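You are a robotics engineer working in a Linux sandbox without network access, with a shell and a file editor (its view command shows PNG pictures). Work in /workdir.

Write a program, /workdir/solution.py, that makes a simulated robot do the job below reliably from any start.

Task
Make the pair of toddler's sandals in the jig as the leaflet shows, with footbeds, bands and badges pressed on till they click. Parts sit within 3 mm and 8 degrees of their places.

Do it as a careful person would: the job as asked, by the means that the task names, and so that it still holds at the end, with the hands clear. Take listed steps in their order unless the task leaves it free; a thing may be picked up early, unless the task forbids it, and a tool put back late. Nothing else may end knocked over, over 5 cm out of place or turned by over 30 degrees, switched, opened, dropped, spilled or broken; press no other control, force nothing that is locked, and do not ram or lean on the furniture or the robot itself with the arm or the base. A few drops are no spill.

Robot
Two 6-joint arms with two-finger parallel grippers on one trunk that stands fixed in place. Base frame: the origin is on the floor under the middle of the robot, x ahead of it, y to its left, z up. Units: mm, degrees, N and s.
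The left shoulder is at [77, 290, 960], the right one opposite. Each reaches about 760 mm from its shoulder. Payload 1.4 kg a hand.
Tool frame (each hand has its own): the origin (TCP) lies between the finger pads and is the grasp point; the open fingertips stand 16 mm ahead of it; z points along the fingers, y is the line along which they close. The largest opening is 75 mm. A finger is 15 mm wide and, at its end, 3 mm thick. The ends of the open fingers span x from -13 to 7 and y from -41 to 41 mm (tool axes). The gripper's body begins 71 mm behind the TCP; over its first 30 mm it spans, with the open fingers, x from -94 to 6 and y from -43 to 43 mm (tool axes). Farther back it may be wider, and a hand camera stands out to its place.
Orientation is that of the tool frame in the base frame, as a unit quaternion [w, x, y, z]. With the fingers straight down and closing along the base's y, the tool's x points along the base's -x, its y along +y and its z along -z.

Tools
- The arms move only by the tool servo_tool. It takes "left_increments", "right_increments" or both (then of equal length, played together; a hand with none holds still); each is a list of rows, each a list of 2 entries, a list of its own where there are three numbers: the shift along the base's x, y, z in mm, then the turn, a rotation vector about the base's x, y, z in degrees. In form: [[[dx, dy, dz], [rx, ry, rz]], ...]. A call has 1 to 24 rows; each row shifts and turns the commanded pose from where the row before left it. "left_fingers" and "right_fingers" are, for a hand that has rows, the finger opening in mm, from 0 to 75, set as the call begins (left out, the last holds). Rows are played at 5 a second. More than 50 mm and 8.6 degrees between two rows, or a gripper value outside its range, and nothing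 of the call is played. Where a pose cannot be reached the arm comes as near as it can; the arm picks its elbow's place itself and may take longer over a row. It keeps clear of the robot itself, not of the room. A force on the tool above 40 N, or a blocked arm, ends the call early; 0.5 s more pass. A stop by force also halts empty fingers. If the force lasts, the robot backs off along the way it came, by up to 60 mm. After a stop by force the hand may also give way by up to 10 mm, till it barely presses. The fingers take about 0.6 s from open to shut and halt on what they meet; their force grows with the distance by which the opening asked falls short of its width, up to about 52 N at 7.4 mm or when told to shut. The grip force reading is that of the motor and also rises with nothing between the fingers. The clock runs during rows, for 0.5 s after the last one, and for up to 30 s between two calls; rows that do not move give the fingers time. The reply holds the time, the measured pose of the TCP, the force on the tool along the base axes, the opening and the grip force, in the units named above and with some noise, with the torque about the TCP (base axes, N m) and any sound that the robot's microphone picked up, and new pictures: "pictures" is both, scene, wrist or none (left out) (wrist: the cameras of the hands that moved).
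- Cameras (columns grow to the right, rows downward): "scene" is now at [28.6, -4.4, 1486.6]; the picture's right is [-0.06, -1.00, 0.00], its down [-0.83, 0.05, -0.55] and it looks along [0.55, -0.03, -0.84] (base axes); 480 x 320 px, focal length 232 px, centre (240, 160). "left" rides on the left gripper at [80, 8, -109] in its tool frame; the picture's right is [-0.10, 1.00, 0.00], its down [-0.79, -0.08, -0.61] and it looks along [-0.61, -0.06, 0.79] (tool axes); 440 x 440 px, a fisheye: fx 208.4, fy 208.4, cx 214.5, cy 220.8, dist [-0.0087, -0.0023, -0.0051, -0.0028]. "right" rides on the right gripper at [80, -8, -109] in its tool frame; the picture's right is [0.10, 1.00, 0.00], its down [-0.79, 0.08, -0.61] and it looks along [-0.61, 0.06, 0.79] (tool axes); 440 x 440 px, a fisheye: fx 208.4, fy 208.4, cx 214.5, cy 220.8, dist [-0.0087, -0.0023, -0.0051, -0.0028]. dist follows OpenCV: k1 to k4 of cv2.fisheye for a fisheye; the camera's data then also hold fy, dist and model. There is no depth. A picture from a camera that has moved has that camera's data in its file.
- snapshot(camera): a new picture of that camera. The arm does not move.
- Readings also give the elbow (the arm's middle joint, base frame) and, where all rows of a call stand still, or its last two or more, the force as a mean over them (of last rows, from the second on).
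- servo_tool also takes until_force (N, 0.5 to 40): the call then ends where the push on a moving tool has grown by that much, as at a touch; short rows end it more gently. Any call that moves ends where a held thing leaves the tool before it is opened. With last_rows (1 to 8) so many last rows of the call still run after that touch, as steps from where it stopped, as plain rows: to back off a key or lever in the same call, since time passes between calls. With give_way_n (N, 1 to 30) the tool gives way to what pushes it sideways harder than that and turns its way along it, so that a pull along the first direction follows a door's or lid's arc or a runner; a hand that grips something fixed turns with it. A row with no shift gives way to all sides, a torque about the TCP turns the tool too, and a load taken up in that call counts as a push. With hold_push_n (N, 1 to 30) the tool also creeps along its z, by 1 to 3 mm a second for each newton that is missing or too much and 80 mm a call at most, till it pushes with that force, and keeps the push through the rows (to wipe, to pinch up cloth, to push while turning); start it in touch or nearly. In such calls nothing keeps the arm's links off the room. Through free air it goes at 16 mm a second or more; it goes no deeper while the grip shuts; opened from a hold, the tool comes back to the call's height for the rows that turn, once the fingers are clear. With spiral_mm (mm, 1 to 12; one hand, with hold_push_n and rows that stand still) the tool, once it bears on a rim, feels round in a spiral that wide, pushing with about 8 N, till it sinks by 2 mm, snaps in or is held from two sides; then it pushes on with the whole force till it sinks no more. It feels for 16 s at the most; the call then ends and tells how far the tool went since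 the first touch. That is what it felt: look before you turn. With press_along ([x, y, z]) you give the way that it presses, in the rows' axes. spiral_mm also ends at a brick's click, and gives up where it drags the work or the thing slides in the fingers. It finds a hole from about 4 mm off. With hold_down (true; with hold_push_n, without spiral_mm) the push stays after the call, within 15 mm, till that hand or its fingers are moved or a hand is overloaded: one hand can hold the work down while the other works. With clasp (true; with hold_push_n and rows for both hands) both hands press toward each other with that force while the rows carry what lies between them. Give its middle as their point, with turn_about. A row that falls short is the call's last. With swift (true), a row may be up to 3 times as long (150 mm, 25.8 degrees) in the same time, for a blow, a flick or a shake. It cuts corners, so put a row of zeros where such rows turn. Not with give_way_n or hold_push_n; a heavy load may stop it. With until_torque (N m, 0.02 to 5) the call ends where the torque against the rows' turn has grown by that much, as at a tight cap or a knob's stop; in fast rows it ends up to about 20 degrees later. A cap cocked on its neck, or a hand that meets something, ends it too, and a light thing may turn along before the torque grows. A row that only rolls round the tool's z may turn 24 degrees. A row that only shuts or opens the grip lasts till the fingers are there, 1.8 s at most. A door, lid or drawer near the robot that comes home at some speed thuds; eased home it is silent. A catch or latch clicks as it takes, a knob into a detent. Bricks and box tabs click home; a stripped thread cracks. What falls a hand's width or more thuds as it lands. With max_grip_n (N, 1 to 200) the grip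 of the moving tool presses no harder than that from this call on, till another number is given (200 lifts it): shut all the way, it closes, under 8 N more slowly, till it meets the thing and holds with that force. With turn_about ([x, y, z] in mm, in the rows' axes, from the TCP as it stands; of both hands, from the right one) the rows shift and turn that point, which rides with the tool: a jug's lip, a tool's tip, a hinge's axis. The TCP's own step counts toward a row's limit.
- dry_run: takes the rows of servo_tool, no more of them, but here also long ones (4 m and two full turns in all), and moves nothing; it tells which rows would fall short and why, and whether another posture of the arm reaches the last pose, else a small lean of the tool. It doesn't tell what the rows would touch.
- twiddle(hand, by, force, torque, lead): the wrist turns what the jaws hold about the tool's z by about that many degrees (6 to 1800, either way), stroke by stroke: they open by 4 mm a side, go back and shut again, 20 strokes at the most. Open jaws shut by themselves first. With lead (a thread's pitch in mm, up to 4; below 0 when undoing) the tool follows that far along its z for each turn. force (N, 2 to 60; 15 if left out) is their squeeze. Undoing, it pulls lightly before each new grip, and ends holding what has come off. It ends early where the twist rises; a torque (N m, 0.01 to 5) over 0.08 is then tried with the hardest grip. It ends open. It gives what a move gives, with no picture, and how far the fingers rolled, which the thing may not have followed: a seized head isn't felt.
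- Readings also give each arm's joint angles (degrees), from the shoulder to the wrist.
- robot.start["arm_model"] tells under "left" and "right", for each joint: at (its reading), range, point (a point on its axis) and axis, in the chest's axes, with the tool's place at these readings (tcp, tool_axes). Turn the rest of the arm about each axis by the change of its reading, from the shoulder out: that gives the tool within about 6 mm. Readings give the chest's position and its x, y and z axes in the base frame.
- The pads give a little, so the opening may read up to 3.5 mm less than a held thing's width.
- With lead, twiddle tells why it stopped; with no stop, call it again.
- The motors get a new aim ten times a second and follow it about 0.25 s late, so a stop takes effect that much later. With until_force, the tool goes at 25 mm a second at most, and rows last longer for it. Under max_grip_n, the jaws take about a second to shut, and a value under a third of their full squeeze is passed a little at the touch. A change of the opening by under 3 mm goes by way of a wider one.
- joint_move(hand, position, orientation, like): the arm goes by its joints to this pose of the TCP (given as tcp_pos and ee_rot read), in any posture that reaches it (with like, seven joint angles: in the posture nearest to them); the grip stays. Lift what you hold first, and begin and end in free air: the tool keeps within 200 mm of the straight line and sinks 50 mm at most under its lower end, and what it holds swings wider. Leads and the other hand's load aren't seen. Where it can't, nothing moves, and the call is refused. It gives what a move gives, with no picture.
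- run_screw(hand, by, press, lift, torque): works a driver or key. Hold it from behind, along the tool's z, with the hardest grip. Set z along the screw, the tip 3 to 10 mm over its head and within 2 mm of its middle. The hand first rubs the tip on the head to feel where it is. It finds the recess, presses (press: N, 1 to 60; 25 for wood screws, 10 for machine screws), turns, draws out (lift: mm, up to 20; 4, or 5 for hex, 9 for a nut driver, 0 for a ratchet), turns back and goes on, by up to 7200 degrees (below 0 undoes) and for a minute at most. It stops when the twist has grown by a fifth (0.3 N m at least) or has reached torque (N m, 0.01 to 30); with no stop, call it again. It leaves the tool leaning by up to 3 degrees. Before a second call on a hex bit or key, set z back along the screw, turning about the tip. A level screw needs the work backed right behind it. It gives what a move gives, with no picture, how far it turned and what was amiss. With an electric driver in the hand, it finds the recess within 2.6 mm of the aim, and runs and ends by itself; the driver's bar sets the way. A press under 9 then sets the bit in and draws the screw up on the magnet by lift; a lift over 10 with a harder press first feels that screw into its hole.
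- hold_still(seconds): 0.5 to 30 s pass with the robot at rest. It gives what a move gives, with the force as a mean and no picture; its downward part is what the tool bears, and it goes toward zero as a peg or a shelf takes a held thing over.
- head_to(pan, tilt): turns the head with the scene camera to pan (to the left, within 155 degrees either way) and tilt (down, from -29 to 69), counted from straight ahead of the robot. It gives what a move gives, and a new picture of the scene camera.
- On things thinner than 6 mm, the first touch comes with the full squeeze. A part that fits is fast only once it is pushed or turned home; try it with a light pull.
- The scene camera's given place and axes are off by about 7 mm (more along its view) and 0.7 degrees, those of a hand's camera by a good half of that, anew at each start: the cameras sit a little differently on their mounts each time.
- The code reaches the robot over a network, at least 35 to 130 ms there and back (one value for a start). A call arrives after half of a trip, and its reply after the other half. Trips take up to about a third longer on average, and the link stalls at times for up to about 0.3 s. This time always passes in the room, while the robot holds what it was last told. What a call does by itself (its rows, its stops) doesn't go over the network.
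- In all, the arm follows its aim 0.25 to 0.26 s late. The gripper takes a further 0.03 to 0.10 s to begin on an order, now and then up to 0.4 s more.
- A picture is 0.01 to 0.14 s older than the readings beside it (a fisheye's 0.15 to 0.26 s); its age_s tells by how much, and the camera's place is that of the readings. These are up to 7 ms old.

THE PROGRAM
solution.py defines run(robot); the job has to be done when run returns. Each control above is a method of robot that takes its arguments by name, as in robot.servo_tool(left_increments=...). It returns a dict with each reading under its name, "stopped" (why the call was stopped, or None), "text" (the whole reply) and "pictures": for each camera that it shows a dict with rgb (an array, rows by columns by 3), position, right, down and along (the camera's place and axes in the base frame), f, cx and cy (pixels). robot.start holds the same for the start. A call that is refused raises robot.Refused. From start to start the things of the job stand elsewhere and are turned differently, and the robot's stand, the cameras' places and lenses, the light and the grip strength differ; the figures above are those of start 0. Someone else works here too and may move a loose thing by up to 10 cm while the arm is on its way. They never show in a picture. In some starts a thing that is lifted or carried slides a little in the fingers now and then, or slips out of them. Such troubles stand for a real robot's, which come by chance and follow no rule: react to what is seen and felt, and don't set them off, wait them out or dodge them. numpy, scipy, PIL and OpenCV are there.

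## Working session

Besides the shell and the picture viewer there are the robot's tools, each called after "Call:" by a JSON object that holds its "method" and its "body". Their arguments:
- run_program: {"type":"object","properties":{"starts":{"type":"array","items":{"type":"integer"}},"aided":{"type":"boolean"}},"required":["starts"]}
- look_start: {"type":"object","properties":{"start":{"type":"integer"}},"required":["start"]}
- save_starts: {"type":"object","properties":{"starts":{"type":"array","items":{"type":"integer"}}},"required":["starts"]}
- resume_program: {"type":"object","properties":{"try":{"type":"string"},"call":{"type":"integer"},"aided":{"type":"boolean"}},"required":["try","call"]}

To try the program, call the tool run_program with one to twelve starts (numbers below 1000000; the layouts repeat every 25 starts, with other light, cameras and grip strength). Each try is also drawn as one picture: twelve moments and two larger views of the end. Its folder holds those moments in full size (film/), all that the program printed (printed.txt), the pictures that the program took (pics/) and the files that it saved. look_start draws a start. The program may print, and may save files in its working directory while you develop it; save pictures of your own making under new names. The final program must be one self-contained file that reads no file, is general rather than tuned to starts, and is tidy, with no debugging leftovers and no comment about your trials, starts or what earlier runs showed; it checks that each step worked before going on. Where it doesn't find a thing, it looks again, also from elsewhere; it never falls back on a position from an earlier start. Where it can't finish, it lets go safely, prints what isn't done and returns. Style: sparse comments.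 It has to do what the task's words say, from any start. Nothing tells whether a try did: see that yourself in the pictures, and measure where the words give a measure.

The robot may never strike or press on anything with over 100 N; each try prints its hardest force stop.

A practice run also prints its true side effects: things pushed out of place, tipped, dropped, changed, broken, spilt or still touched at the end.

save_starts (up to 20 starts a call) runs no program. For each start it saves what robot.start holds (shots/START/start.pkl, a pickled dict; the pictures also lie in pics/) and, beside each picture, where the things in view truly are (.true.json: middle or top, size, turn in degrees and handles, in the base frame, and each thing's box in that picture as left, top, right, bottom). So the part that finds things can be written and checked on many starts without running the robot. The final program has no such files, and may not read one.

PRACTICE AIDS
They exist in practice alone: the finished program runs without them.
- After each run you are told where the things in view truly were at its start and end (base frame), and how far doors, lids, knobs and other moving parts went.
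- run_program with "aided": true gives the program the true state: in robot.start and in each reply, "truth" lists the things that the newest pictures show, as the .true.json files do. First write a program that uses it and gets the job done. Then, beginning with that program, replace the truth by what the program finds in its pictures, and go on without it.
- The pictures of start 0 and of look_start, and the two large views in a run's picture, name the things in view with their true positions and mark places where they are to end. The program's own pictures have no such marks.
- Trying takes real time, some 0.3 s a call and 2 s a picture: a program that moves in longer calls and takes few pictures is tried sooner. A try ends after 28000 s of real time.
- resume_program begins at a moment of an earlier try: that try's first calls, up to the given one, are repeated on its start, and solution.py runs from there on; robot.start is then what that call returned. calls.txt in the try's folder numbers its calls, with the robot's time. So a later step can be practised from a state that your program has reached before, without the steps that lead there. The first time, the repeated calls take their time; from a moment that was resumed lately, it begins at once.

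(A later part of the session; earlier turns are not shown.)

```bash
cd /workdir && cat src/a_geom.py src/b_models.py src/e_parts.py
```

```text
"""Assemble a pair of toddler's sandals in the jig.

The world frame is fixed to the jig. One Kalman filter holds the errors of both
arms and the poses of all parts; it is fed with model edges found in the hand
cameras' pictures. Lengths are in mm, angles in degrees, poses are 4x4 matrices.
"""
import collections
import copy
import functools
import itertools

import cv2
import numpy as np
from scipy import ndimage
from scipy.optimize import linear_sum_assignment
from scipy.spatial import ConvexHull
from scipy.spatial.transform import Rotation

TABLE = 740.0
EYE = np.eye(4)
UP = np.array([0.0, 0.0, 1.0])


class Trouble(Exception):
    """A step did not work; the caller may try again."""


# ---------------------------------------------------------------- geometry

def pose(shift=(0, 0, 0), turn=(0, 0, 0)):
    T = np.eye(4)
    T[:3, :3] = cv2.Rodrigues(np.radians(np.array(turn, float)))[0]
    T[:3, 3] = shift
    return T


def at(x, y, z, yaw=0.0):
    return pose((x, y, z), (0, 0, yaw))


def from_axes(x, y, z, origin=(0, 0, 0)):
    u, _, v = np.linalg.svd(np.array([x, y, z], float).T)
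    T = pose(origin)
    T[:3, :3] = u @ v
    return T


def inv(T):
    M = np.eye(4)
    M[:3, :3] = T[:3, :3].T
    M[:3, 3] = -T[:3, 3] @ T[:3, :3]
    return M


def put(T, points):
    return np.asarray(points) @ T[:3, :3].T + T[:3, 3]


def nudge(T, step):
    """Shift by step[:3] and turn about the own origin by step[3:], in the parent's axes."""
    M = pose(turn=step[3:]) @ T
    M[:3, 3] = T[:3, 3] + step[:3]
    return M


def lifted(T, height):
    return at(0, 0, height) @ T


def gap(A, B):
    """The nudge that takes A to B."""
    turn = Rotation.from_matrix(B[:3, :3] @ A[:3, :3].T).as_rotvec()
    return np.r_[B[:3, 3] - A[:3, 3], np.degrees(turn)]


def size(v):
    return np.sqrt(np.sum(np.square(v), axis=-1))


def unit(v):
    return v / (size(v)[..., None] + 1e-12)


def dot(a, b):
    return np.sum(a * b, axis=-1)


def ramp(x, low, high):
    return np.clip((x - low) / (high - low), 0, 1)


def wrap(angle, period=360):
    return (angle + period / 2) % period - period / 2


def heading(T):
    return np.degrees(np.arctan2(T[1, 0], T[0, 0]))


def tilt_of(T):
    return np.degrees(np.arccos(np.clip(T[2, 2], -1, 1)))


def dragged(T, handle, centre, gyration, step):
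    """Where a thing at T ends when a point of it is pulled a short way: it trails like a cart."""
    point, lever = put(T, handle), put(T, handle) - put(T, centre)
    turn = np.degrees(np.cross(lever, step)[2] / (dot(lever[:2], lever[:2]) + gyration ** 2))
    return at(*(point + step), turn) @ pose(-point) @ T


def hand_pose(point, yaw, lean, roll=0.0):
    """Fingers down, camera behind; lean tips the fingers forward about their closing axis."""
    return at(*point, yaw) @ pose(turn=(0, -lean, 0)) @ pose(turn=(roll, 0, 0)) @ pose(turn=(0, 180, 0))


# ---------------------------------------------------------------- kinematics

JOINT_RANGE = np.array([[-148, 173], [-88, 118], [2, 175], [-88, 88], [2, 178], [-118, 118]])
LINK_MASS = np.array([1.4, 1.0, 0.45, 0.4, 0.8])
FLIP = pose(turn=(0, 180, 0))


def chain(q, side):
    """Frames of the six joints and of the tool; side is 1 (left) or -1 (right)."""
    links = (((60, 300 * side, 960), (0, 0, -side * q[0])), ((20, 0, 0), (0, q[1], 0)),
             ((0, 0, 264), (0, q[2] - 90, 0)), ((245, 0, 60), (0, q[3] - 90, 0)),
             ((0, 0, -74), (side * (q[4] - 90), 0, 0)), ((0, 0, 0), (0, 0, side * q[5])),
             ((-44, 0, -166.3), (0, 180, 0)))
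    return list(itertools.accumulate((pose(*link) for link in links), np.matmul))


def joints_for(T, side):
    """Joint angles for a tool pose, and the distance from shoulder to wrist (516 at most)."""
    w = put(T, (-44, 0, -166.3)) - (60, 300 * side, 960)
    azimuth = np.arctan2(w[1], w[0])
    M = at(0, 0, 0, -np.degrees(azimuth)) @ T @ FLIP
    tilt, pitch = np.arcsin(np.clip(-M[1, 2], -1, 1)), np.arctan2(M[0, 2], M[2, 2])
    out, up = np.hypot(w[0], w[1]) - 20 + 74 * np.sin(pitch), w[2] + 74 * np.cos(pitch)
    span, fore = np.hypot(out, up), np.hypot(245, 60)
    bend = np.arccos(np.clip((span ** 2 - 264 ** 2 - fore ** 2) / (2 * 264 * fore), -1, 1))
    q2 = np.arctan2(out, up) - np.arctan2(fore * np.sin(bend), 264 + fore * np.cos(bend))
    q3 = bend + np.arctan2(60, 245)
    q = [-side * azimuth, q2, q3, pitch - q2 - q3 + np.pi, side * tilt + np.pi / 2,
         side * np.arctan2(M[1, 0], M[1, 1])]
    return np.degrees(q), span


def joint_axes(frames, side):
    return np.array([sign * T[:3, k] for T, k, sign in zip(frames, (2, 1, 1, 1, 0, 2), (-side, 1, 1, 1, side, side))])


def weight_torques(q, side):
    frames = chain(q, side)
    p, axes = np.array([T[:3, 3] for T in frames]), joint_axes(frames, side)
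    centres = np.vstack([(p[1:4] + p[2:5]) / 2, p[4], put(frames[6], (-40, 0, -100))])
    return np.array([0.0] + [-0.00981 * LINK_MASS[j - 1:] @ np.cross(axes[j], centres[j - 1:] - p[j])[:, 2]
                             for j in range(1, 6)])


# ---------------------------------------------------------------- shapes

CONTOUR, CREASE, MARK = range(3)


def circle(x, y, radius, count=28):
    a = np.arange(count) * 2 * np.pi / count
    return np.c_[x + radius * np.cos(a), y + radius * np.sin(a)]


def box(x, y, length, width):
    return np.array([[-1, -1], [1, -1], [1, 1], [-1, 1]]) * (length / 2, width / 2) + (x, y)


def mirrored(outline, side):
    return outline if side > 0 else (outline * (1, -1))[::-1]


def outward(outline):
    along = unit(np.roll(outline, -1, axis=0) - outline)
    return np.c_[along[:, 1], -along[:, 0]]


def widened(outline, by):
    after = outward(outline)
    before = np.roll(after, 1, axis=0)
    return outline + by * (before + after) / (1 + dot(before, after))[:, None]


def spread(a, b, step):
    count = max(1, round(size(b - a) / step))
    return a + (b - a) * (np.arange(count)[:, None] + 0.5) / count


def edge_samples(a, b, face, other_face, role, step):
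    """Rows of point, direction, the normals of the two faces that meet there, role and length."""
    points = spread(a, b, step)
    rest = np.r_[unit(b - a), face, other_face, role, size(b - a) / len(points)]
    return np.c_[points, np.tile(rest, (len(points), 1))]


def ring_samples(outline, z, face, role, step):
    corners = np.c_[outline, np.full(len(outline), z)]
    return [edge_samples(a, b, face, np.r_[n, 0], role, step)
            for a, b, n in zip(corners, np.roll(corners, -1, axis=0), outward(outline))]


class Prism:
    """Counter-clockwise outlines (holes clockwise) drawn out from low to high along a frame's z."""

    def __init__(self, outlines, low, high, frame=EYE):
        self.outlines, self.frame = [np.array(o, float) for o in outlines], frame
        flat = np.vstack(self.outlines)
        self.low, self.high = np.r_[flat.min(axis=0), low], np.r_[flat.max(axis=0), high]
        self.corners = put(frame, [(*p, z) for p in flat for z in (low, high)])
        self.scale = min(4, 1200 / np.ptp(flat, axis=0).max())
        self.grid = np.zeros(np.int32((self.high - self.low)[1::-1] * self.scale + 2), np.uint8)
        cv2.fillPoly(self.grid, [np.int32((o - self.low[:2]) * self.scale * 16) for o in self.outlines], 1, shift=4)

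    def samples(self, step, top_only=False):
        rows = []
        for outline in self.outlines:
            rows += ring_samples(outline, self.high[2], UP, CREASE if top_only else CONTOUR, step)
            if not top_only:
                rows += ring_samples(outline, self.low[2], -UP, CONTOUR, step)
                normals = np.c_[outward(outline), np.zeros(len(outline))]
                rows += [edge_samples(np.r_[p, self.low[2]], np.r_[p, self.high[2]], a, b, CONTOUR, step)
                         for p, a, b in zip(outline, np.roll(normals, 1, axis=0), normals)]
        rows = np.vstack(rows)
        rows[:, :12] = (rows[:, :12].reshape(-1, 4, 3) @ self.frame[:3, :3].T).reshape(-1, 12)
        rows[:, :3] += self.frame[:3, 3]
        return rows

    def blocks(self, T, eye, rays, limit):
        """Which of the stretches eye + rays * (0..limit) pass through the prism of a thing at T."""
        M = inv(T @ self.frame)
        start, rays = put(M, eye), rays @ M[:3, :3].T + 1e-9
        a, b = (self.low - start) / rays, (self.high - start) / rays
        enter = np.maximum(np.minimum(a, b).max(axis=1), 0)
        leave = np.minimum(np.maximum(a, b).min(axis=1), limit)
        hit = enter < leave
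        t = np.linspace(enter[hit], leave[hit], 20)[..., None]
        cell = np.int32((start[:2] + t * rays[hit, :2] - self.low[:2]) * self.scale + 0.5)
        hit[hit] = self.grid[cell[..., 1], cell[..., 0]].any(axis=0)
        return hit


class Shape:
    """A solid made of prisms. Its origin is at its bottom, and its x points to the toes once assembled.

    It looks the same after a turn by period. floor is how high its holder keeps it over the bench,
    and rests are the tilts at which it can come to lie when it falls.
    """

    def __init__(self, colour, prisms, period=360, step=1.5, marks=(), top_only=False, floor=0.0, rests=()):
        self.colour, self.prisms, self.period, self.floor, self.rests = colour, prisms, period, floor, rests
        self.corners = np.vstack([p.corners for p in prisms])
        low, high = self.corners.min(axis=0), self.corners.max(axis=0)
        self.middle, self.height = (low + high) / 2, high[2]
        self.radius = size(self.corners - self.middle).max()
        self.small = self.radius < 30
        self.planes = np.unique(ConvexHull(self.corners).equations.round(3), axis=0)
        rows = [p.samples(step, top_only) for p in prisms]
        for mark in marks:
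            rows += ring_samples(mark[::-1], self.height, UP, MARK, 1.5)
        self.samples = np.vstack(rows)

    def blocks(self, T, eye, rays, limit=np.inf):
        return np.any([p.blocks(T, eye, rays, limit) for p in self.prisms], axis=0)

    def distance(self, T, points):
        """Roughly how far the nearest of the points is from the hull."""
        return (put(inv(T), points) @ self.planes[:, :3].T + self.planes[:, 3]).max(axis=1).min()

    def twins(self):
        """The turns that leave the shape as it is."""
        return [at(0, 0, 0, yaw) for yaw in range(0, 360, self.period or 15)]


PLATE_HEIGHT, RIM_HEIGHT, SOLE_HEIGHT, BED_HEIGHT, POCKET, TAB = 12.0, 5.7, 18.0, 14.0, 7.0, 11.0
SEAT_X, SEAT_Y = 7.3, 62.1
MODULE_X, SQUEAKER_X, CUSHION_X, LOW_X, HIGH_X = 29.8, -16.1, -62.0, 27.9, -16.1
FOOT = cv2.convexHull(np.float32(np.vstack(
    [circle(-65, 0, 28.05, 48), circle(27.9, 0.2, 38.8, 60), circle(54.6, -10.85, 25.15, 44)])))[:, 0].astype(float)
RIM = np.array([(-93.9, 0), (-91.3, -11.8), (-84.5, -21.3), (-74.8, -27.2), (-9, -39.95), (40.6, -39.85),
                (63.9, -35.1), (73.3, -29.2), (78.8, -21), (80.8, -11.5), (79.2, -1.3), (66.4, 18.2), (57.4, 27.6),
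                (46.4, 35.4), (40.2, 37.9), (28.4, 40.1), (-8.6, 40.1), (-74.8, 27.1), (-84.5, 21.2), (-91.3, 11.7)])
POCKETS = [box(MODULE_X, 0, 23.5, 31.4), circle(SQUEAKER_X, 0, 8.65), circle(CUSHION_X, 0, 13.7)]
SLOTS = [box(x, side * y, 21, 4.8) for x, y in ((LOW_X, 30.95), (HIGH_X, 26.5)) for side in (1, -1)]
ACROSS = from_axes((0, 1, 0), (0, 0, 1), (1, 0, 0))
LENGTHWISE = from_axes((0, 0, 1), (1, 0, 0), (0, 1, 0))


def rounded(outline, height, bevel):
    return [Prism([outline], bevel, height - bevel), Prism([widened(outline, -bevel)], 0, height)]


def foot_shape(colour, height, marks, side):
    return Shape(colour, [Prism([mirrored(FOOT, side)], 0, height)], step=3, marks=marks, top_only=True)


def band_shape(colour, span, height, rise, marks=()):
    def arch(half, top):
        a = np.linspace(0, 1, 12) ** 1.6 * np.pi / 2
        a = np.r_[a / 2, np.pi / 2 - a[-2::-1] / 2][::2]
        quarter = np.c_[half * np.abs(np.cos(a)) ** 0.615, height - rise + (rise - height + top) * np.sin(a) ** 0.615]
        return np.vstack([(half, TAB), quarter, (quarter * (-1, 1))[-2::-1], (-half, TAB)])
    profile = np.vstack([arch(span / 2, height), arch(span / 2 - 6, height - 5.3)[::-1]])
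    tabs = [Prism([box(0, side * (span / 2 - 3.5), 20, 4)], 0, TAB) for side in (1, -1)]
    return Shape(colour, [Prism([profile], -14, 14, ACROSS)] + tabs, period=180, marks=marks, rests=(90, 180))


def badge_shape(colour, lobes, notch):
    a = np.arange(6 * lobes) * np.pi / 3 / lobes
    reach = notch + (11 - notch) * np.abs(np.cos(a * lobes / 2)) ** (lobes < 6 and 1.5 or 0.8)
    outline = np.c_[np.sin(a), -np.cos(a)] * reach[:, None]
    layers = [Prism([outline * scale], low, high) for scale, low, high in ((0.85, 6, 8.5), (1, 8.5, 12.5), (0.8, 12.5, 15))]
    return Shape(colour, layers + [Prism([circle(0, 0, 3.5, 12)], 0, 6)], 360 // lobes, 1, floor=11, rests=(47, 90, 180))


def rim_shape(side):
    return Shape('rim', [Prism([mirrored(widened(RIM, 6.25), side), mirrored(RIM, side)[::-1]], 0, RIM_HEIGHT)], step=3)


def gripper_shape(width):
    back = np.array([(0, 17), (2.5, 16), (7, -2), (9.5, -20), (19, -38), (27, -48), (27, -60), (0, -60)])[::-1]
    blade = [(17, -6.5), (0, -20.5), (-27, -45), (-60, -80), (-60, 7), (17, 7)][::-1]
    prisms = [Prism([box(-40, 0, 108, 130)], -200, -48)]
    for side in (1, -1):
        prisms.append(Prism([mirrored((back + (width / 2, 0))[:, ::-1], side)[::-1, ::-1]], 2, 7.5, ACROSS))
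        prisms.append(Prism([blade], side * (width / 2 + 1.5) - 1, side * (width / 2 + 1.5) + 1, LENGTHWISE))
    return prisms


def lattice(*spans):
    return np.array(list(itertools.product(*(np.linspace(*span) for span in spans))))


@functools.cache
def hand_points(width):
    """Points on the fingers, the gripper's body, the wrist and the camera, in the tool's frame."""
    rows = ((16.5, -9, 3), (8, -14, 5), (-2, -23, 7), (-14, -34, 9), (-26, -46, 13), (-38, -60, 19), (-50, -85, 27))
    finger = np.array([(x, width / 2 + y, z) for z, far, thick in rows for x, y in
                       [(x, 0) for x in np.linspace(far, 7, 5)] + [(7, thick), (0, thick), (far, 3)]])
    return np.vstack([finger, finger * (1, -1, 1), lattice((-94, 6, 6), (-45, 45, 5), (-100, -65, 2)),
                      lattice((-80, -8, 3), (-38, 38, 3), (-200, -130, 3)), lattice((66, 96, 3), (-24, 24, 4), (-124, -96, 3)),
                      lattice((20, 50, 3), (-8, 8, 2), (-125, -110, 2))])


PLATE = Shape('wood', [Prism([box(0, 0, 216.7, 239.9)], 0.6, PLATE_HEIGHT - 0.6)], period=180, step=4)
NEXT_JOB = Shape('grey', [Prism([[(-190, -512), (-190, -900), (330, -900), (330, -680), (88, -524)]], 0, 30)], step=50)
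BEYOND = Prism([[(-243, 512), (900, 512), (900, 1500), (-1200, 1500), (-1200, -1200), (-243, -1200)]], -1, 0)
HOLDER = Shape('grey', [Prism([box(0, 0, 31, 102)], 0, 16.5)])
LEAFLET = Shape('white', [Prism([[(0, -97), (265, 38), (265, 45), (0, 97)]], -210, 210, LENGTHWISE)], step=50)
MODULE = Shape('green', [Prism([box(0, 0, 21.6, 29.6)], 0.3, 15.7)], period=180, step=1, rests=(90,))
SQUEAKER = Shape('yellow', rounded(circle(0, 0, 7.75), 16, 1.2), period=0, step=1, rests=(90,))
CUSHION = Shape('red', rounded(circle(0, 0, 12.7, 36), 16, 1.6), period=0, step=1, rests=(90,))

PINCH = np.array([-2.5, 0, 11.5])
TIP = 16.5
TIP_CORNERS = np.array([(-6, 0, 16.5), (4.5, 0, 16.5), (6.8, 0, 15.4)])
# The outline of a finger as its camera sees it, from the pad's far edge round the tip to its back.
FINGER = np.array([(-43.9, 1.98, -27), (-19.7, 0.37, 0), (-5.85, 0.41, 16.43), (4.38, 0.4, 16.27),
                   (6.55, 2.33, 15.31), (4.4, 6.74, -2), (7.34, 9.17, -20), (5.78, 18.71, -38)])
MOUNT = {1: from_axes((-0.0974, 0.9952, 0.0002), (-0.7871, -0.0769, -0.6121), (-0.6091, -0.0598, 0.7908),
                      (80.11, 7.82, -108.79)),
         -1: from_axes((0.097, 0.9953, 0.0001), (-0.7871, 0.0768, -0.612), (-0.6092, 0.0593, 0.7908),
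                       (80.07, -7.85, -110.04))}


# ---------------------------------------------------------------- the parts list

LEANS = (12, 20, 4, 28, -5, 34, 40, 45, -14, 49, -24, 55, -33, 61, 67)
Grip = collections.namedtuple('Grip', 'x y yaw width tips final skew', defaults=[True, 0])


class Grasp:
    """A grip with the fingers at one lean.

    T is the tool's pose in the piece's frame, and squared is that once the pads have turned a skewed piece.
    The grip on a piece that has tipped over is given in a level frame.
    """

    def __init__(self, grip, lean, level=EYE):
        self.width, self.final, self.lean, self.turning = grip.width, grip.final, lean, level is not EYE
        T = hand_pose((grip.x, grip.y, 0), grip.yaw, lean) @ pose(-PINCH)
        self.squared = level @ lifted(T, grip.tips - put(T, TIP_CORNERS)[:, 2].min())
        self.T = at(grip.x, grip.y, 0, grip.skew) @ at(-grip.x, -grip.y, 0) @ self.squared
        self.opening, self.excess = min(grip.width + 18 + abs(grip.skew), 75), 3 + abs(grip.skew) / 2
        self.cost = abs(lean - 14) / 30 + max(-lean, 0) / 12 + abs(grip.skew) / 5


class Piece(Part):
    """A part of the sandals: where it belongs on its support, and how it is handled.

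    entry is how far above its seat it first meets the support. A grip that is not final only
    serves to move it about the bench. pads are points on its top to press on. hooks are rounds
    (x, y, radius) whose edge a fingertip can draw it by; those of no radius are pockets.
    """

    def __init__(self, belief, name, shape, support, seat, entry, grips, pads=((0, 0),), hooks=(), clicks=False):
        super().__init__(belief, name, shape)
        self.support, self.seat, self.entry, self.clicks = support, seat, entry, clicks
        self.grasps = [Grasp(grip, lean) for lean in LEANS for grip in grips]
        self.pads, self.hooks = [(x, y, shape.height) for x, y in pads], hooks
        self.side = 1 if name.startswith('left') else -1
        self.last_seen = self.ground = None
        self.covered = False

    def goal(self):
        return self.support.pose() @ self.seat

    def astray(self):
        """How far each corner is from its place."""
        T, goal, corners = self.pose(), self.goal(), self.shape.corners
        turn = heading(T) - heading(goal)
        return size(put(T, corners) - put(goal @ at(0, 0, 0, turn - wrap(turn, self.shape.period or 0.01)), corners))

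    def standing(self):
        """Whether it stands on the bench as it was delivered."""
        return tilt_of(self.pose()) < 6 and abs(self.pose()[2, 3] - TABLE - self.shape.floor) < 2

    def tipped(self):
        return tilt_of(self.pose()) > 40

    def turning_grasps(self):
        """Grasps whose jaws close along a line that the tipped piece can be righted about."""
        T, small = self.pose(), self.shape.small
        corners = put(T, self.shape.corners)
        low, height = corners[:, 2].min(), np.ptp(corners[:, 2])
        lines = [np.cross(UP, T[:3, 2])] if tilt_of(T) < 150 else [T[:3, 1], T[:3, 0]][:1 + small]
        for (x, y, _), turn, tips, lean in itertools.product(
                lines, (-90, 90), (max(height / 2 - 7, 2), height - 8)[:1 + small], range(-38, 53, 6)):
            level = at(*self.centre()[:2], low, np.degrees(np.arctan2(y, x)) + turn)
            yield Grasp(Grip(0, 0, 0, np.ptp(corners @ level[:3, 1]), tips, False), lean, inv(T) @ level)

    def stack(self):
        """The piece and all that it will rest on."""
        return [self] + (self.support.stack() if isinstance(self.support, Piece) else [self.support])

    def lose(self):
        self.last_seen = self.centre()
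        self.base = self.holder = None


def across(shape, yaw, tips):
    """The grip on a small shape where it is widest."""
    x, y, _ = put(at(0, 0, 0, -yaw), shape.corners).T
    return Grip(*put(at(0, 0, 0, yaw), (x[np.abs(y) > y.max() - 0.05].mean(), 0, 0))[:2], yaw, np.ptp(y), tips)


def parts_list(belief, jig):
    """The pieces in the leaflet's order."""
    steps = [[] for _ in range(6)]
    for side, word, low, high, badge in ((1, 'left', 'orange', 'teal', ('star', 'yellow', 5, 6.5)),
                                         (-1, 'right', 'teal', 'orange', ('flower', 'purple', 6, 8.3))):
        def add(step, name, *details, **options):
            steps[step].append(Piece(belief, f'{word} {name}', *details, **options))
            return steps[step][-1]

        def waist(tips):
            return [Grip(-30, 0, yaw, 64.5, tips) for yaw in (0, 180)]

        pads = [(6, 0), (52, -20 * side), (-83, 0)]
        sole = add(0, 'sole', foot_shape('white', SOLE_HEIGHT, POCKETS, side), jig,
                   at(SEAT_X, side * SEAT_Y, PLATE_HEIGHT), RIM_HEIGHT, waist(8.5), pads, [(MODULE_X, 0, 0), (CUSHION_X, 0, 0)])
        for name, shape, x, yaws in (('light module', MODULE, MODULE_X, (0, 90)), ('squeaker', SQUEAKER, SQUEAKER_X, (0,)),
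                                     ('heel cushion', CUSHION, CUSHION_X, (0,))):
            add(1, name, shape, sole, at(x, 0, SOLE_HEIGHT - POCKET), POCKET,
                [across(shape, yaw, POCKET + 1) for yaw in yaws], hooks=[(0, 0, size(shape.corners[:, :2]).max())])
        bed = add(2, 'footbed', foot_shape('blue', BED_HEIGHT, SLOTS, side), sole, at(0, 0, SOLE_HEIGHT), 9,
                  waist(3), pads, [(-65, 0, 28), (-15, 0, 34), (28, 0, 39), (55, -11 * side, 25)], clicks=True)
        for step, name, shape, x, span, tips in (
                (3, 'low band', band_shape(low, 69, 46, 29.4), LOW_X, 69, 16),
                (4, 'high band', band_shape(high, 60, 58, 37.7, [circle(0, 0, 4, 16)]), HIGH_X, 60, 23)):
            band = add(step, name, shape, bed, at(x, 0, BED_HEIGHT - TAB), TAB,
                       [Grip(0, 0, 0, span, tips), Grip(0, 8 - span / 2, 90, 28, shape.height - 22, False)]
                       + [Grip(0, -6, 90, 28, shape.height - 15, False, skew) for skew in (0, -24, 24)], clicks=True)
        shape = badge_shape(*badge[1:])
        add(5, f'{badge[0]} badge', shape, band, at(0, 0, band.shape.height - 6), 6,
            [across(shape, yaw + shape.period / 4 * (badge[2] % 2), 7.5) for yaw in range(0, 360, np.gcd(shape.period, 180))],
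            clicks=True)
    return [piece for step in steps for piece in step]
```

```bash
cd /workdir && cat src/c_vision.py; cat sol_mix.py; cat exp.py; cat build.py
```

```text
# ---------------------------------------------------------------- pictures

# hue, its half width, least and greatest saturation
COLOURS = {'teal': (150, 13, 0.13, 1), 'green': (106, 22, 0.07, 1), 'blue': (197, 12.5, 0.1, 1),
           'purple': (238, 24, 0.09, 1), 'red': (-36, 16, 0.14, 1), 'orange': (-8, 10, 0.25, 1),
           'yellow': (23, 11, 0.15, 1), 'wood': (3, 14, 0.09, 0.42), 'table': (178, 22, 0.03, 0.22)}


def sample(image, pixels):
    grid = np.float32(pixels).reshape(-1, pixels.shape[-2], 2)
    values = cv2.remap(image, grid[..., 0], grid[..., 1], cv2.INTER_LINEAR)
    return values.reshape(pixels.shape[:-1] + image.shape[2:])


class View:
    """A picture with its lens, its colours balanced on a known grey."""

    def __init__(self, picture, grey):
        self.focal = np.array([picture['f'], picture.get('fy', picture['f'])])
        self.centre = np.array([picture['cx'], picture['cy']])
        self.dist = picture.get('dist')
        self.T = from_axes(picture['right'], picture['down'], picture['along'], picture['position'])
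        self.image = cv2.GaussianBlur(np.float32(picture['rgb'] * grey.mean() / grey), (0, 0), 0.6)
        r, g, b = cv2.GaussianBlur(self.image, (0, 0), 0.6).transpose(2, 0, 1)
        warm, green = (r - b) / (r + g + b + 15), (2 * g - r - b) / (r + g + b + 15) / 1.73
        self.hue, self.saturation = np.degrees(np.arctan2(green, warm)), np.hypot(warm, green)
        self.light = self.image[..., 1]
        self.glare = ramp(cv2.GaussianBlur(np.float32(picture['rgb'][..., 0]), (0, 0), 0.8), 235, 253)
        self.maps = {}
        table = self.light[self.like('table') > 0.9]
        self.level = np.percentile(table, 65) if len(table) > 2000 else 105.0

    def like(self, colour):
        """How much each pixel looks like a colour, from 0 to 1."""
        if colour not in self.maps:
            if colour == 'white':
                like = ramp(self.image.min(axis=2), min(self.level, 200), min(1.35 * self.level, 232))
                like *= ramp(self.saturation, 0.1, 0.06)
            elif colour == 'rim':
                like = ramp(self.image[..., 0] / self.level, 1.5, 1.0) * ramp(self.saturation, 0.16, 0.09)
            elif colour == 'dark':
                like = ramp(self.image.max(axis=2) / self.level, 1.15, 0.85) * ramp(self.saturation, 0.11, 0.05)
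            else:
                hue, width, low, high = COLOURS[colour]
                # Where the red channel clips, a colour is paler and more yellow.
                spill = 6 * self.glare * (colour == 'orange')
                hue, width, low = hue + 7 * self.glare + spill, width + spill, low * (1 - 0.32 * self.glare)
                like = (ramp(np.abs(wrap(self.hue - hue)), width + 3, width - 3) * ramp(self.light, 8, 20)
                        * ramp(self.saturation, 0.75 * low, 1.25 * low) * ramp(self.saturation, 1.1 * high, 0.9 * high))
            self.maps[colour] = np.float32(like)
        return self.maps[colour]

    def stretch(self, angle):
        return 1 + angle ** 2 * np.polyval(self.dist[::-1], np.minimum(angle, 1.4) ** 2)

    def project(self, points):
        X = put(inv(self.T), points)
        off = size(X[..., :2]) + 1e-9
        angle = np.arctan2(off, X[..., 2])
        return X[..., :2] * (angle * self.stretch(angle) / off)[..., None] * self.focal + self.centre

    def rays(self, pixels):
        m = (np.asarray(pixels, float) - self.centre) / self.focal
        if self.dist is None:
            return unit(np.concatenate([m, np.ones_like(m[..., :1])], axis=-1)) @ self.T[:3, :3].T
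        angle = size(m)
        for _ in range(5):
            angle = size(m) / self.stretch(angle)
        X = np.concatenate([unit(m) * np.sin(angle)[..., None], np.cos(angle)[..., None]], axis=-1)
        return X @ self.T[:3, :3].T

    def on_level(self, pixels, z):
        rays = self.rays(pixels)
        return self.T[:3, 3] + rays * ((z - self.T[2, 3]) / np.minimum(rays[..., 2], -1e-3))[..., None]

    def shows(self, pixels, margin=8):
        inside = np.all((pixels > margin) & (pixels < np.array(self.light.shape[::-1]) - 1 - margin), axis=-1)
        return inside if self.dist is None else inside & (size(pixels - self.centre) < 226 - margin)

    def blobs(self, colour, ignore=()):
        mask = cv2.morphologyEx(np.uint8(self.like(colour) > 0.5), cv2.MORPH_CLOSE, np.ones((3, 3)))
        if colour == 'orange':
            # A sheen bleaches a stripe across a band.
            mask |= cv2.morphologyEx(mask, cv2.MORPH_CLOSE, np.ones((13, 13))) & (np.abs(self.hue) < 25) & (self.light > self.level)
        mask[mask > 0] = ~hidden(self.T[:3, 3], self.rays(np.argwhere(mask)[:, ::-1]), np.inf, ignore)
        count, labels, stats, _ = cv2.connectedComponentsWithStats(mask)
        for k in range(1, count):
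            if stats[k, cv2.CC_STAT_AREA] >= 12:
                blob = np.uint8(labels == k)
                if colour in ('green', 'red'):
                    cv2.fillConvexPoly(blob, cv2.convexHull(cv2.findNonZero(blob)), 1)
                yield blob > 0 if colour in ('teal', 'orange') else ndimage.binary_fill_holes(blob)

    def normals(self, points, directions, outward_hint):
        pixels = self.project(points)
        along = unit(self.project(points + 0.05 * directions) - pixels)
        normals = np.c_[-along[:, 1], along[:, 0]]
        return pixels, normals * np.sign(dot(normals, self.project(points + 0.05 * outward_hint) - pixels))[:, None]

    def seek_edges(self, pixels, normals, reach, colour, by_shade):
        """Along each normal, the nearest clear step from the colour to another (or from light to dark)."""
        t = np.arange(-reach - 3, reach + 3.01, 0.5)
        line = pixels[:, None] + normals[:, None] * t[:, None]
        side = np.c_[-normals[:, 1], normals[:, 0]][:, None]
        rgb = sum(sample(self.image, line + k * side) for k in (-1, 0, 1)) / 3
        like, table = (sum(sample(self.like(c), line + k * side) for k in (-1, 0, 1)) / 3 for c in (colour, 'table'))
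        step = size(rgb[:, 8:-4] - rgb[:, 4:-8])
        inner, outer = rgb[:, 2:-10, 1], rgb[:, 10:-2, 1]
        shade = ramp((inner - outer) / (inner + 5), 0, 0.16)
        fits = np.where(by_shade[:, None], shade * like[:, 1:-11], like[:, 1:-11] - like[:, 11:-1])
        if colour == 'wood':
            fits *= table[:, 12:]
        elif colour not in ('rim', 'dark'):
            # Shadow and gloss take a face's colour away; there any clear edge will do.
            plain = ramp(step / (np.minimum(inner, outer) + 15), 0.08, 0.16) * (1 - like[:, 11:-1])
            fits = np.maximum(fits, 0.36 * np.where(by_shade[:, None], shade, plain) * (1 - table[:, 1:-11] * table[:, 11:-1]))
        peak = np.zeros(step.shape, bool)
        peak[:, 1:-1] = (step[:, 1:-1] >= step[:, :-2]) & (step[:, 1:-1] > step[:, 2:])
        score = np.where(peak & (fits > 0.3), fits * np.sqrt(step) * np.exp(-0.5 * (t[6:-6] / reach) ** 2), 0)
        rows, best = np.arange(len(pixels)), np.clip(score.argmax(axis=1), 1, step.shape[1] - 2)
        a, b, c = (step[rows, best + k] for k in (-1, 0, 1))
        return t[6:-6][best] + 0.25 * (a - c) / np.minimum(a - 2 * b + c, -1e-6), score[rows, best] > 0


def hidden(eye, rays, limit, solids):
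    mask = np.zeros(len(rays), bool)
    for solid, T in solids:
        mask |= solid.blocks(T, eye, rays, limit)
    return mask


def visible_edges(view, shape, T, solids):
    """Edge samples of a shape at T that the view shows clear of the other solids."""
    eye, rows = put(inv(T), view.T[:3, 3]), shape.samples
    rays = rows[:, :3] - eye
    top, wall = dot(rows[:, 6:9], rays) < 0, dot(rows[:, 9:12], rays) < 0
    wall_pixels = -dot(rows[:, 9:12], rays) * shape.height * view.focal[0] / dot(rays, rays)
    inner = top & ((rows[:, 12] == MARK) | ((rows[:, 12] == CREASE) & (wall_pixels > 4)))
    keep = inner | ((top != wall) & (rows[:, 12] != MARK))
    if shape.small:
        # A top face that is seen edge-on mirrors what lies behind it.
        keep &= (rows[:, 8] < 0.99) | (np.abs(unit(rays)[:, 2]) > 0.22)
    rows, rays, inner = rows[keep], rays[keep], inner[keep]
    out = unit(np.cross(rows[:, 3:6], rays))
    out *= np.sign(dot(out, rows[:, 9:12] + rows[:, 6:9] * ~inner[:, None]))[:, None]
    R, eye = T[:3, :3].T, view.T[:3, 3]
    points, rays, out, directions = put(T, rows[:, :3]), rays @ R, out @ R, rows[:, 3:6] @ R
    pixel = size(rays) / view.focal[0]
    aside = out * pixel[:, None]
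    keep = view.shows(view.project(points)) & (size(rays) < np.where((rows[:, 12] == MARK) | (shape.colour == 'rim'), 230, 520))
    keep &= inner | ~(shape.blocks(T, eye, rays + 1.2 * aside) | shape.blocks(T, eye, rays + 3 * aside))
    for k in (-3, 3):
        keep[keep] = ~hidden(eye, (rays + k * aside)[keep], 0.97, solids)
    length = rows[:, 13] * size(np.cross(directions, unit(rays))) / pixel
    weight = np.minimum(length / 2.5, 1) * np.where(rows[:, 12] == MARK, 0.3, 1)
    return rows[keep, :3], rows[keep, 3:6], out[keep] @ R.T, inner[keep], weight[keep]


def finger_edges(width):
    rows = []
    for a, b in zip(FINGER, FINGER[1:]):
        for side in (1, -1):
            ends = (np.array([a, b]) + (0, width / 2, 0)) * (1, side, 1)
            middle = np.array([0, side * (width / 2 + 5), -22])
            rows += [np.r_[p, unit(ends[1] - ends[0]), unit(p - middle)] for p in spread(*ends, 2.5)]
    rows = np.array(rows)
    return rows[:, :3], rows[:, 3:6], rows[:, 6:], np.zeros(len(rows), bool), np.ones(len(rows))


def climb(score, start, moves, steps):
    """Pattern search for the highest score."""
    best, p = score(start), start
    for step in steps:
        for move in np.vstack([np.diag(moves), -np.diag(moves)]) * step:
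            trial = score(p + move)
            if trial > best:
                best, p = trial, p + move
    return best, p


def overlap(a, b):
    return (a & b).sum() / max((a | b).sum(), 1)


class Silhouette:
    """A colour blob on a coarse grid, less what the hand hides, and how far each ray gets among the things."""

    def __init__(self, view, blob, hand, things=()):
        x, y, w, h = cv2.boundingRect(np.uint8(blob))
        pad, stride = max(w, h) // 2 + 4, max(1, max(w, h) // 26)
        grid = np.mgrid[x - pad:x + w + pad:stride, y - pad:y + h + pad:stride].reshape(2, -1).T
        grid, self.eye = grid[view.shows(grid, 2)], view.T[:3, 3]
        self.grid = grid[~hidden(self.eye, view.rays(grid), np.inf, hand)]
        self.rays, self.seen = view.rays(self.grid), blob[self.grid[:, 1], self.grid[:, 0]]
        self.depth = np.full(len(self.rays), 2048.0)
        for step in 2.0 ** np.arange(10, -2, -1):
            self.depth -= step * hidden(self.eye, self.rays, self.depth - step, things)

    def cover(self, shape, T):
        return shape.blocks(T, self.eye, self.rays, self.depth)

    def line(self, mask):
        return self.eye, unit(self.rays[mask].mean(axis=0))


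def match_blob(view, blob, shape, floor, solids):
    """Best overlap of a colour blob with a shape that stands on a level, and the pose that gives it."""
    look, level = Silhouette(view, blob, solids), floor + shape.middle[2] - shape.corners[:, 2].min()
    if look.seen.sum() < 8:
        return 0.0, EYE

    def placed(p):
        return at(p[0], p[1], level, p[2]) @ pose(-shape.middle)

    def centre(mask):
        return view.on_level(look.grid[mask].mean(axis=0), level)[:2]

    def score(p):
        return overlap(look.cover(shape, placed(p)), look.seen)

    guesses = [np.r_[centre(look.seen), yaw] for yaw in range(0, shape.period or 1, 15)]
    for p in guesses * 2:
        mask = look.cover(shape, placed(p))
        if mask.any():
            p[:2] += centre(look.seen) - centre(mask)
    moves = (shape.radius / 80 + 0.2, shape.radius / 80 + 0.2, bool(shape.period))
    best, p = max((climb(score, p, moves, (4, 4, 4, 2, 2, 1, 1)) for p in sorted(guesses, key=score)[-2:]),
                  key=lambda item: item[0])
    return best, placed(p)


def meeting(lines):
    """Where lines of sight meet; for a single one, a little above the bench."""
    A = np.diag([0, 0, 0.004])
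    b = A @ (0, 0, TABLE + 20)
    for eye, ray in lines:
        off_ray = np.eye(3) - np.outer(ray, ray)
        A, b = A + off_ray, b + off_ray @ eye
    return np.linalg.solve(A, b)


def match_views(looks, shape, tilts, floor, resting):
    """Best overlap of silhouettes from several sides with a shape, and the pose that gives it.

    A resting shape lies on the floor at one of the tilts; else they are only first guesses.
    """
    def placed(T):
        T = T @ pose(-shape.middle)
        sunk = floor - put(T, shape.corners)[:, 2].min()
        return lifted(T, sunk if resting else max(sunk - 1, 0))

    def score(T):
        T = placed(T)
        return np.mean([overlap(look.cover(shape, T), look.seen) for look in looks])

    def refined(T):
        moves = [shape.radius / 80 + 0.15] * 3 + [1.5 * (any(tilts) and not resting)] * 2 + [1.5]
        best, p = climb(lambda p: score(nudge(T, p)), np.zeros(6), moves, (5, 5, 5, 3, 3, 3, 2, 2, 1, 1, 1))
        return best, placed(nudge(T, p))

    middle = meeting([look.line(look.seen) for look in looks])
    guesses = [at(*middle, yaw) @ pose(turn=(0, tilt, 0)) @ at(0, 0, 0, shape.period * quarter / 4)
               for yaw in range(0, 360, 20) for tilt in tilts for quarter in range(4 if tilt and shape.period else 1)]
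    for T in guesses:
        masks = [look.cover(shape, placed(T)) for look in looks]
        if all(mask.any() for mask in masks):
            T[:3, 3] += middle - meeting(map(Silhouette.line, looks, masks))
    return max(map(refined, sorted(guesses, key=score)[-2 * len(tilts):]), key=lambda item: item[0])


def upside_down(views, shape, T):
    """Whether the spot in the middle of a piece's top shows on the face that T takes for its bottom."""
    votes, ring = 0.0, circle(0, 0, shape.corners[:, 0].max() - 2.2, 12)
    for view, (z, sign) in itertools.product(views, ((shape.height, 1), (0, -1))):
        facing = sign * unit(view.T[:3, 3] - T[:3, 3]) @ T[:3, 2]
        middle, around = (sample(view.image, view.project(put(T, np.c_[points, np.full(len(points), z)])))
                          for points in (circle(0, 0, 1, 6), ring))
        around = np.median(around, axis=0)
        votes += sign * max(facing - 0.15, 0) * np.clip(size(middle - around).max() / size(around) - 0.15, -0.1, 0.1)
    return votes < 0


# ---------------------------------------------------------------- estimation

class Belief:
    """Mean and covariance of all unknowns."""

    def __init__(self):
        self.x, self.P = np.zeros(0), np.zeros((0, 0))

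    def add(self, sigma, mean=0.0):
        cells = np.arange(len(sigma)) + len(self.x)
        self.x, self.P = np.pad(self.x, (0, len(sigma))), np.pad(self.P, (0, len(sigma)))
        self.reset(cells, sigma, mean)
        return cells

    def reset(self, cells, sigma, mean=0.0):
        self.fade(cells, 0.0, sigma)
        self.x[cells] = mean

    def fade(self, cells, keep, sigma):
        """Let the cells drift towards fresh noise of that size."""
        self.x[cells] *= keep
        self.P[cells] *= keep
        self.P[:, cells] *= keep
        self.loosen(cells, np.multiply(sigma, np.sqrt(1 - keep ** 2)))

    def save(self):
        return self.x.copy(), self.P.copy()

    def restore(self, saved):
        self.x, self.P = saved[0].copy(), saved[1].copy()

    def loosen(self, cells, sigma):
        """Add noise: a sigma for each cell, or rows that are ways in which the cells move together."""
        ways = np.diag(sigma) if np.ndim(sigma) == 1 else sigma
        self.P[np.ix_(cells, cells)] += ways.T @ ways

    def measure(self, function, sigma):
        """Take in that the function of the unknowns is zero."""
        value = function(self.x)
        slope = np.array([function(self.x + 1e-4 * e) - value for e in np.eye(len(self.x))]) / 1e-4
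        gain = self.P @ slope / (slope @ self.P @ slope + sigma ** 2)
        self.x, self.P = self.x - gain * value, self.P - np.outer(gain, slope @ self.P)

    def twists(self, function, cells):
        """Derivative of a pose by the cells, as twists (turn, shift) about the world's origin."""
        back, J = inv(function(self.x)), np.zeros((6, len(self.x)))
        for cell in cells:
            x = self.x.copy()
            x[cell] += 1e-4
            D = function(x) @ back
            J[:, cell] = np.r_[D[2, 1], D[0, 2], D[1, 0], D[:3, 3]] / 1e-4
        return J


class Part:
    """A thing with a pose in the world or, while held, in a hand."""

    def __init__(self, belief, name, shape, T=None):
        self.belief, self.name, self.shape, self.base = belief, name, shape, T
        self.cells = belief.add(np.zeros(6))
        self.holder = self.share = self.extent = None
        self.done = False

    def locate(self, T, sigma, holder=None):
        self.base, self.holder, self.share = T, holder, None
        self.belief.reset(self.cells, sigma)

    def local(self, x=None):
        pivot = PINCH if self.holder else self.base[:3, 3]
        return nudge(pose(pivot), (self.belief.x if x is None else x)[self.cells]) @ pose(-pivot) @ self.base

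    def pose(self, x=None):
        return self.holder.tool(x) @ self.local(x) if self.holder else self.local(x)

    def centre(self):
        return put(self.pose(), self.shape.middle)

    def twists(self):
        return self.belief.twists(self.pose, np.r_[self.cells, self.holder.cells] if self.holder else self.cells)


def edge_terms(view, colour, blur, T, edges, reach):
    """Information about a thing's twist from its edges, and the share of them found in place."""
    points, directions, out, by_shade, weight = edges
    if len(points) < 4:
        return np.zeros((6, 6)), np.zeros(6), None
    points = put(T, points)
    pixels, normals = view.normals(points, directions @ T[:3, :3].T, out @ T[:3, :3].T)
    offset, found = view.seek_edges(pixels, normals, reach, colour, by_shade)
    slope = np.stack([dot(view.project(points + 0.01 * e) - pixels, normals) / 0.01 for e in np.eye(3)], axis=1)
    # The last two unknowns take up how much blur widens outlines and shaded edges.
    A = np.c_[np.cross(points, slope), slope, ~by_shade, by_shade]
    trust = weight * found / (1 + (offset / max(0.6, reach / 4)) ** 2) / (0.3 + 0.08 * reach) ** 2
    trust /= (1 + (size(points - view.T[:3, 3]) / 260) ** 4) * (6 if colour == 'rim' else 1)
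    H, b = A.T @ (A * trust[:, None]), A.T @ (trust * offset)
    share = H[:6, 6:] @ np.linalg.inv(H[6:, 6:] + np.diag([1 / blur ** 2, 10.0]))
    agree = weight @ (found & (np.abs(offset) < 1.3)) / weight.sum() if weight.sum() > 5 else None
    return H[:6, :6] - share @ H[6:, :6], b[:6] - share @ b[6:], agree


import sys; sys.path.insert(0,'/workdir')
from exp import *
import re,random
@harness
def run(W,r):
    r.cap=1400
    start=int(re.search(r'start(\d+)',os.getcwd())[1]);rnd=random.Random(start)
    victims=set([rnd.choice([p.name for p in W.pieces[2:8]]),rnd.choice([p.name for p in W.pieces[10:14]]),rnd.choice([p.name for p in W.pieces[14:]])])
    if start%25 in (1,11,21):victims=set()
    print('victims',victims)
    play=core.Arm.play
    def drop(a,rows,width=None,**o):
        if a.held and a.held.name in victims and not o and len(rows)>6 and sys._getframe(1).f_code.co_name=='travel':
            victims.discard(a.held.name);k=rnd.randint(1,len(rows)-3)
            play(a,rows[:k]);print('DROP',a.held.name,'row',k,len(rows),a.held.centre())
            play(a,rows[k:k+2],width=a.width+16);a.holding=99
            return 'the held thing left the tool (test)'
        return play(a,rows,width,**o)
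    core.Arm.play=drop
    try:
        for p in W.pieces[:3 if start%25==1 else 99]:
            if not p.done:dump(W,r,p.name);W.fit(p)
    except Trouble as e:print('GAVE UP',e)
    dump(W,r,'end');W.finish()
import sys; sys.path.insert(0,'/workdir')
from dbg import *
import traceback,contextlib,rec,re
def refresh(W):
    W.__dict__.setdefault('failures',[])
    for p in W.fixed:p.share=None
    W.fixed[1].shape,W.fixed[2].shape=rim_shape(1),rim_shape(-1)
    for a in W.arms:a.__dict__.setdefault('popped',False)
    for T in (PLATE,):W.fixed[0].shape=T
    for p,q in zip(W.pieces,parts_list(Belief(),W.fixed[0])):
        for k,v in vars(q).items():
            if k in('shape','seat','entry','grasps','pads','hooks','clicks') or not hasattr(p,k):setattr(p,k,v)
def harness(body):
  def run(robot):
    r=Logged(robot)
    with open('out.txt','w',buffering=1) as f,contextlib.redirect_stdout(f):
      try:
        print('began',time.strftime('%H:%M:%S'),os.getcwd())
        rec.install(core,'cases.pk',lambda:r.n+r.base)
        if robot.start.get('time_s',1)>0:
            start=re.search(r'start(\d+)',os.getcwd())[1]
            path,*at_=[l for l in open('/workdir/resume.txt') if f'start{start}/' in l][0].split();r.base=int(path[-8:-4]);W=load('/workdir/'+path,r);r.base=int(at_[0]) if at_ else r.base;print('== checkpoint',r.base);refresh(W);at_ and [a.read(r.start) for a in W.arms]
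            if len(at_)>1:
                p=next(p for p in W.pieces if not p.done);p.lose();p.last_seen=np.array(at_[1:],float)
                W.busy=max(W.arms,key=lambda a:size(a.tool()[:3,3]-a.rest[:3,3]))
        else:
            W=Worker(r);W.prepare()
        body(W,r)
      except Exception:traceback.print_exc(file=f)
      finally:r.save();print('ended',time.strftime('%H:%M:%S'),'cpu',time.process_time())
  return run
import glob
open('/workdir/core.py','w').write(''.join(open(f).read() for f in sorted(glob.glob('/workdir/src/*.py'))))
```

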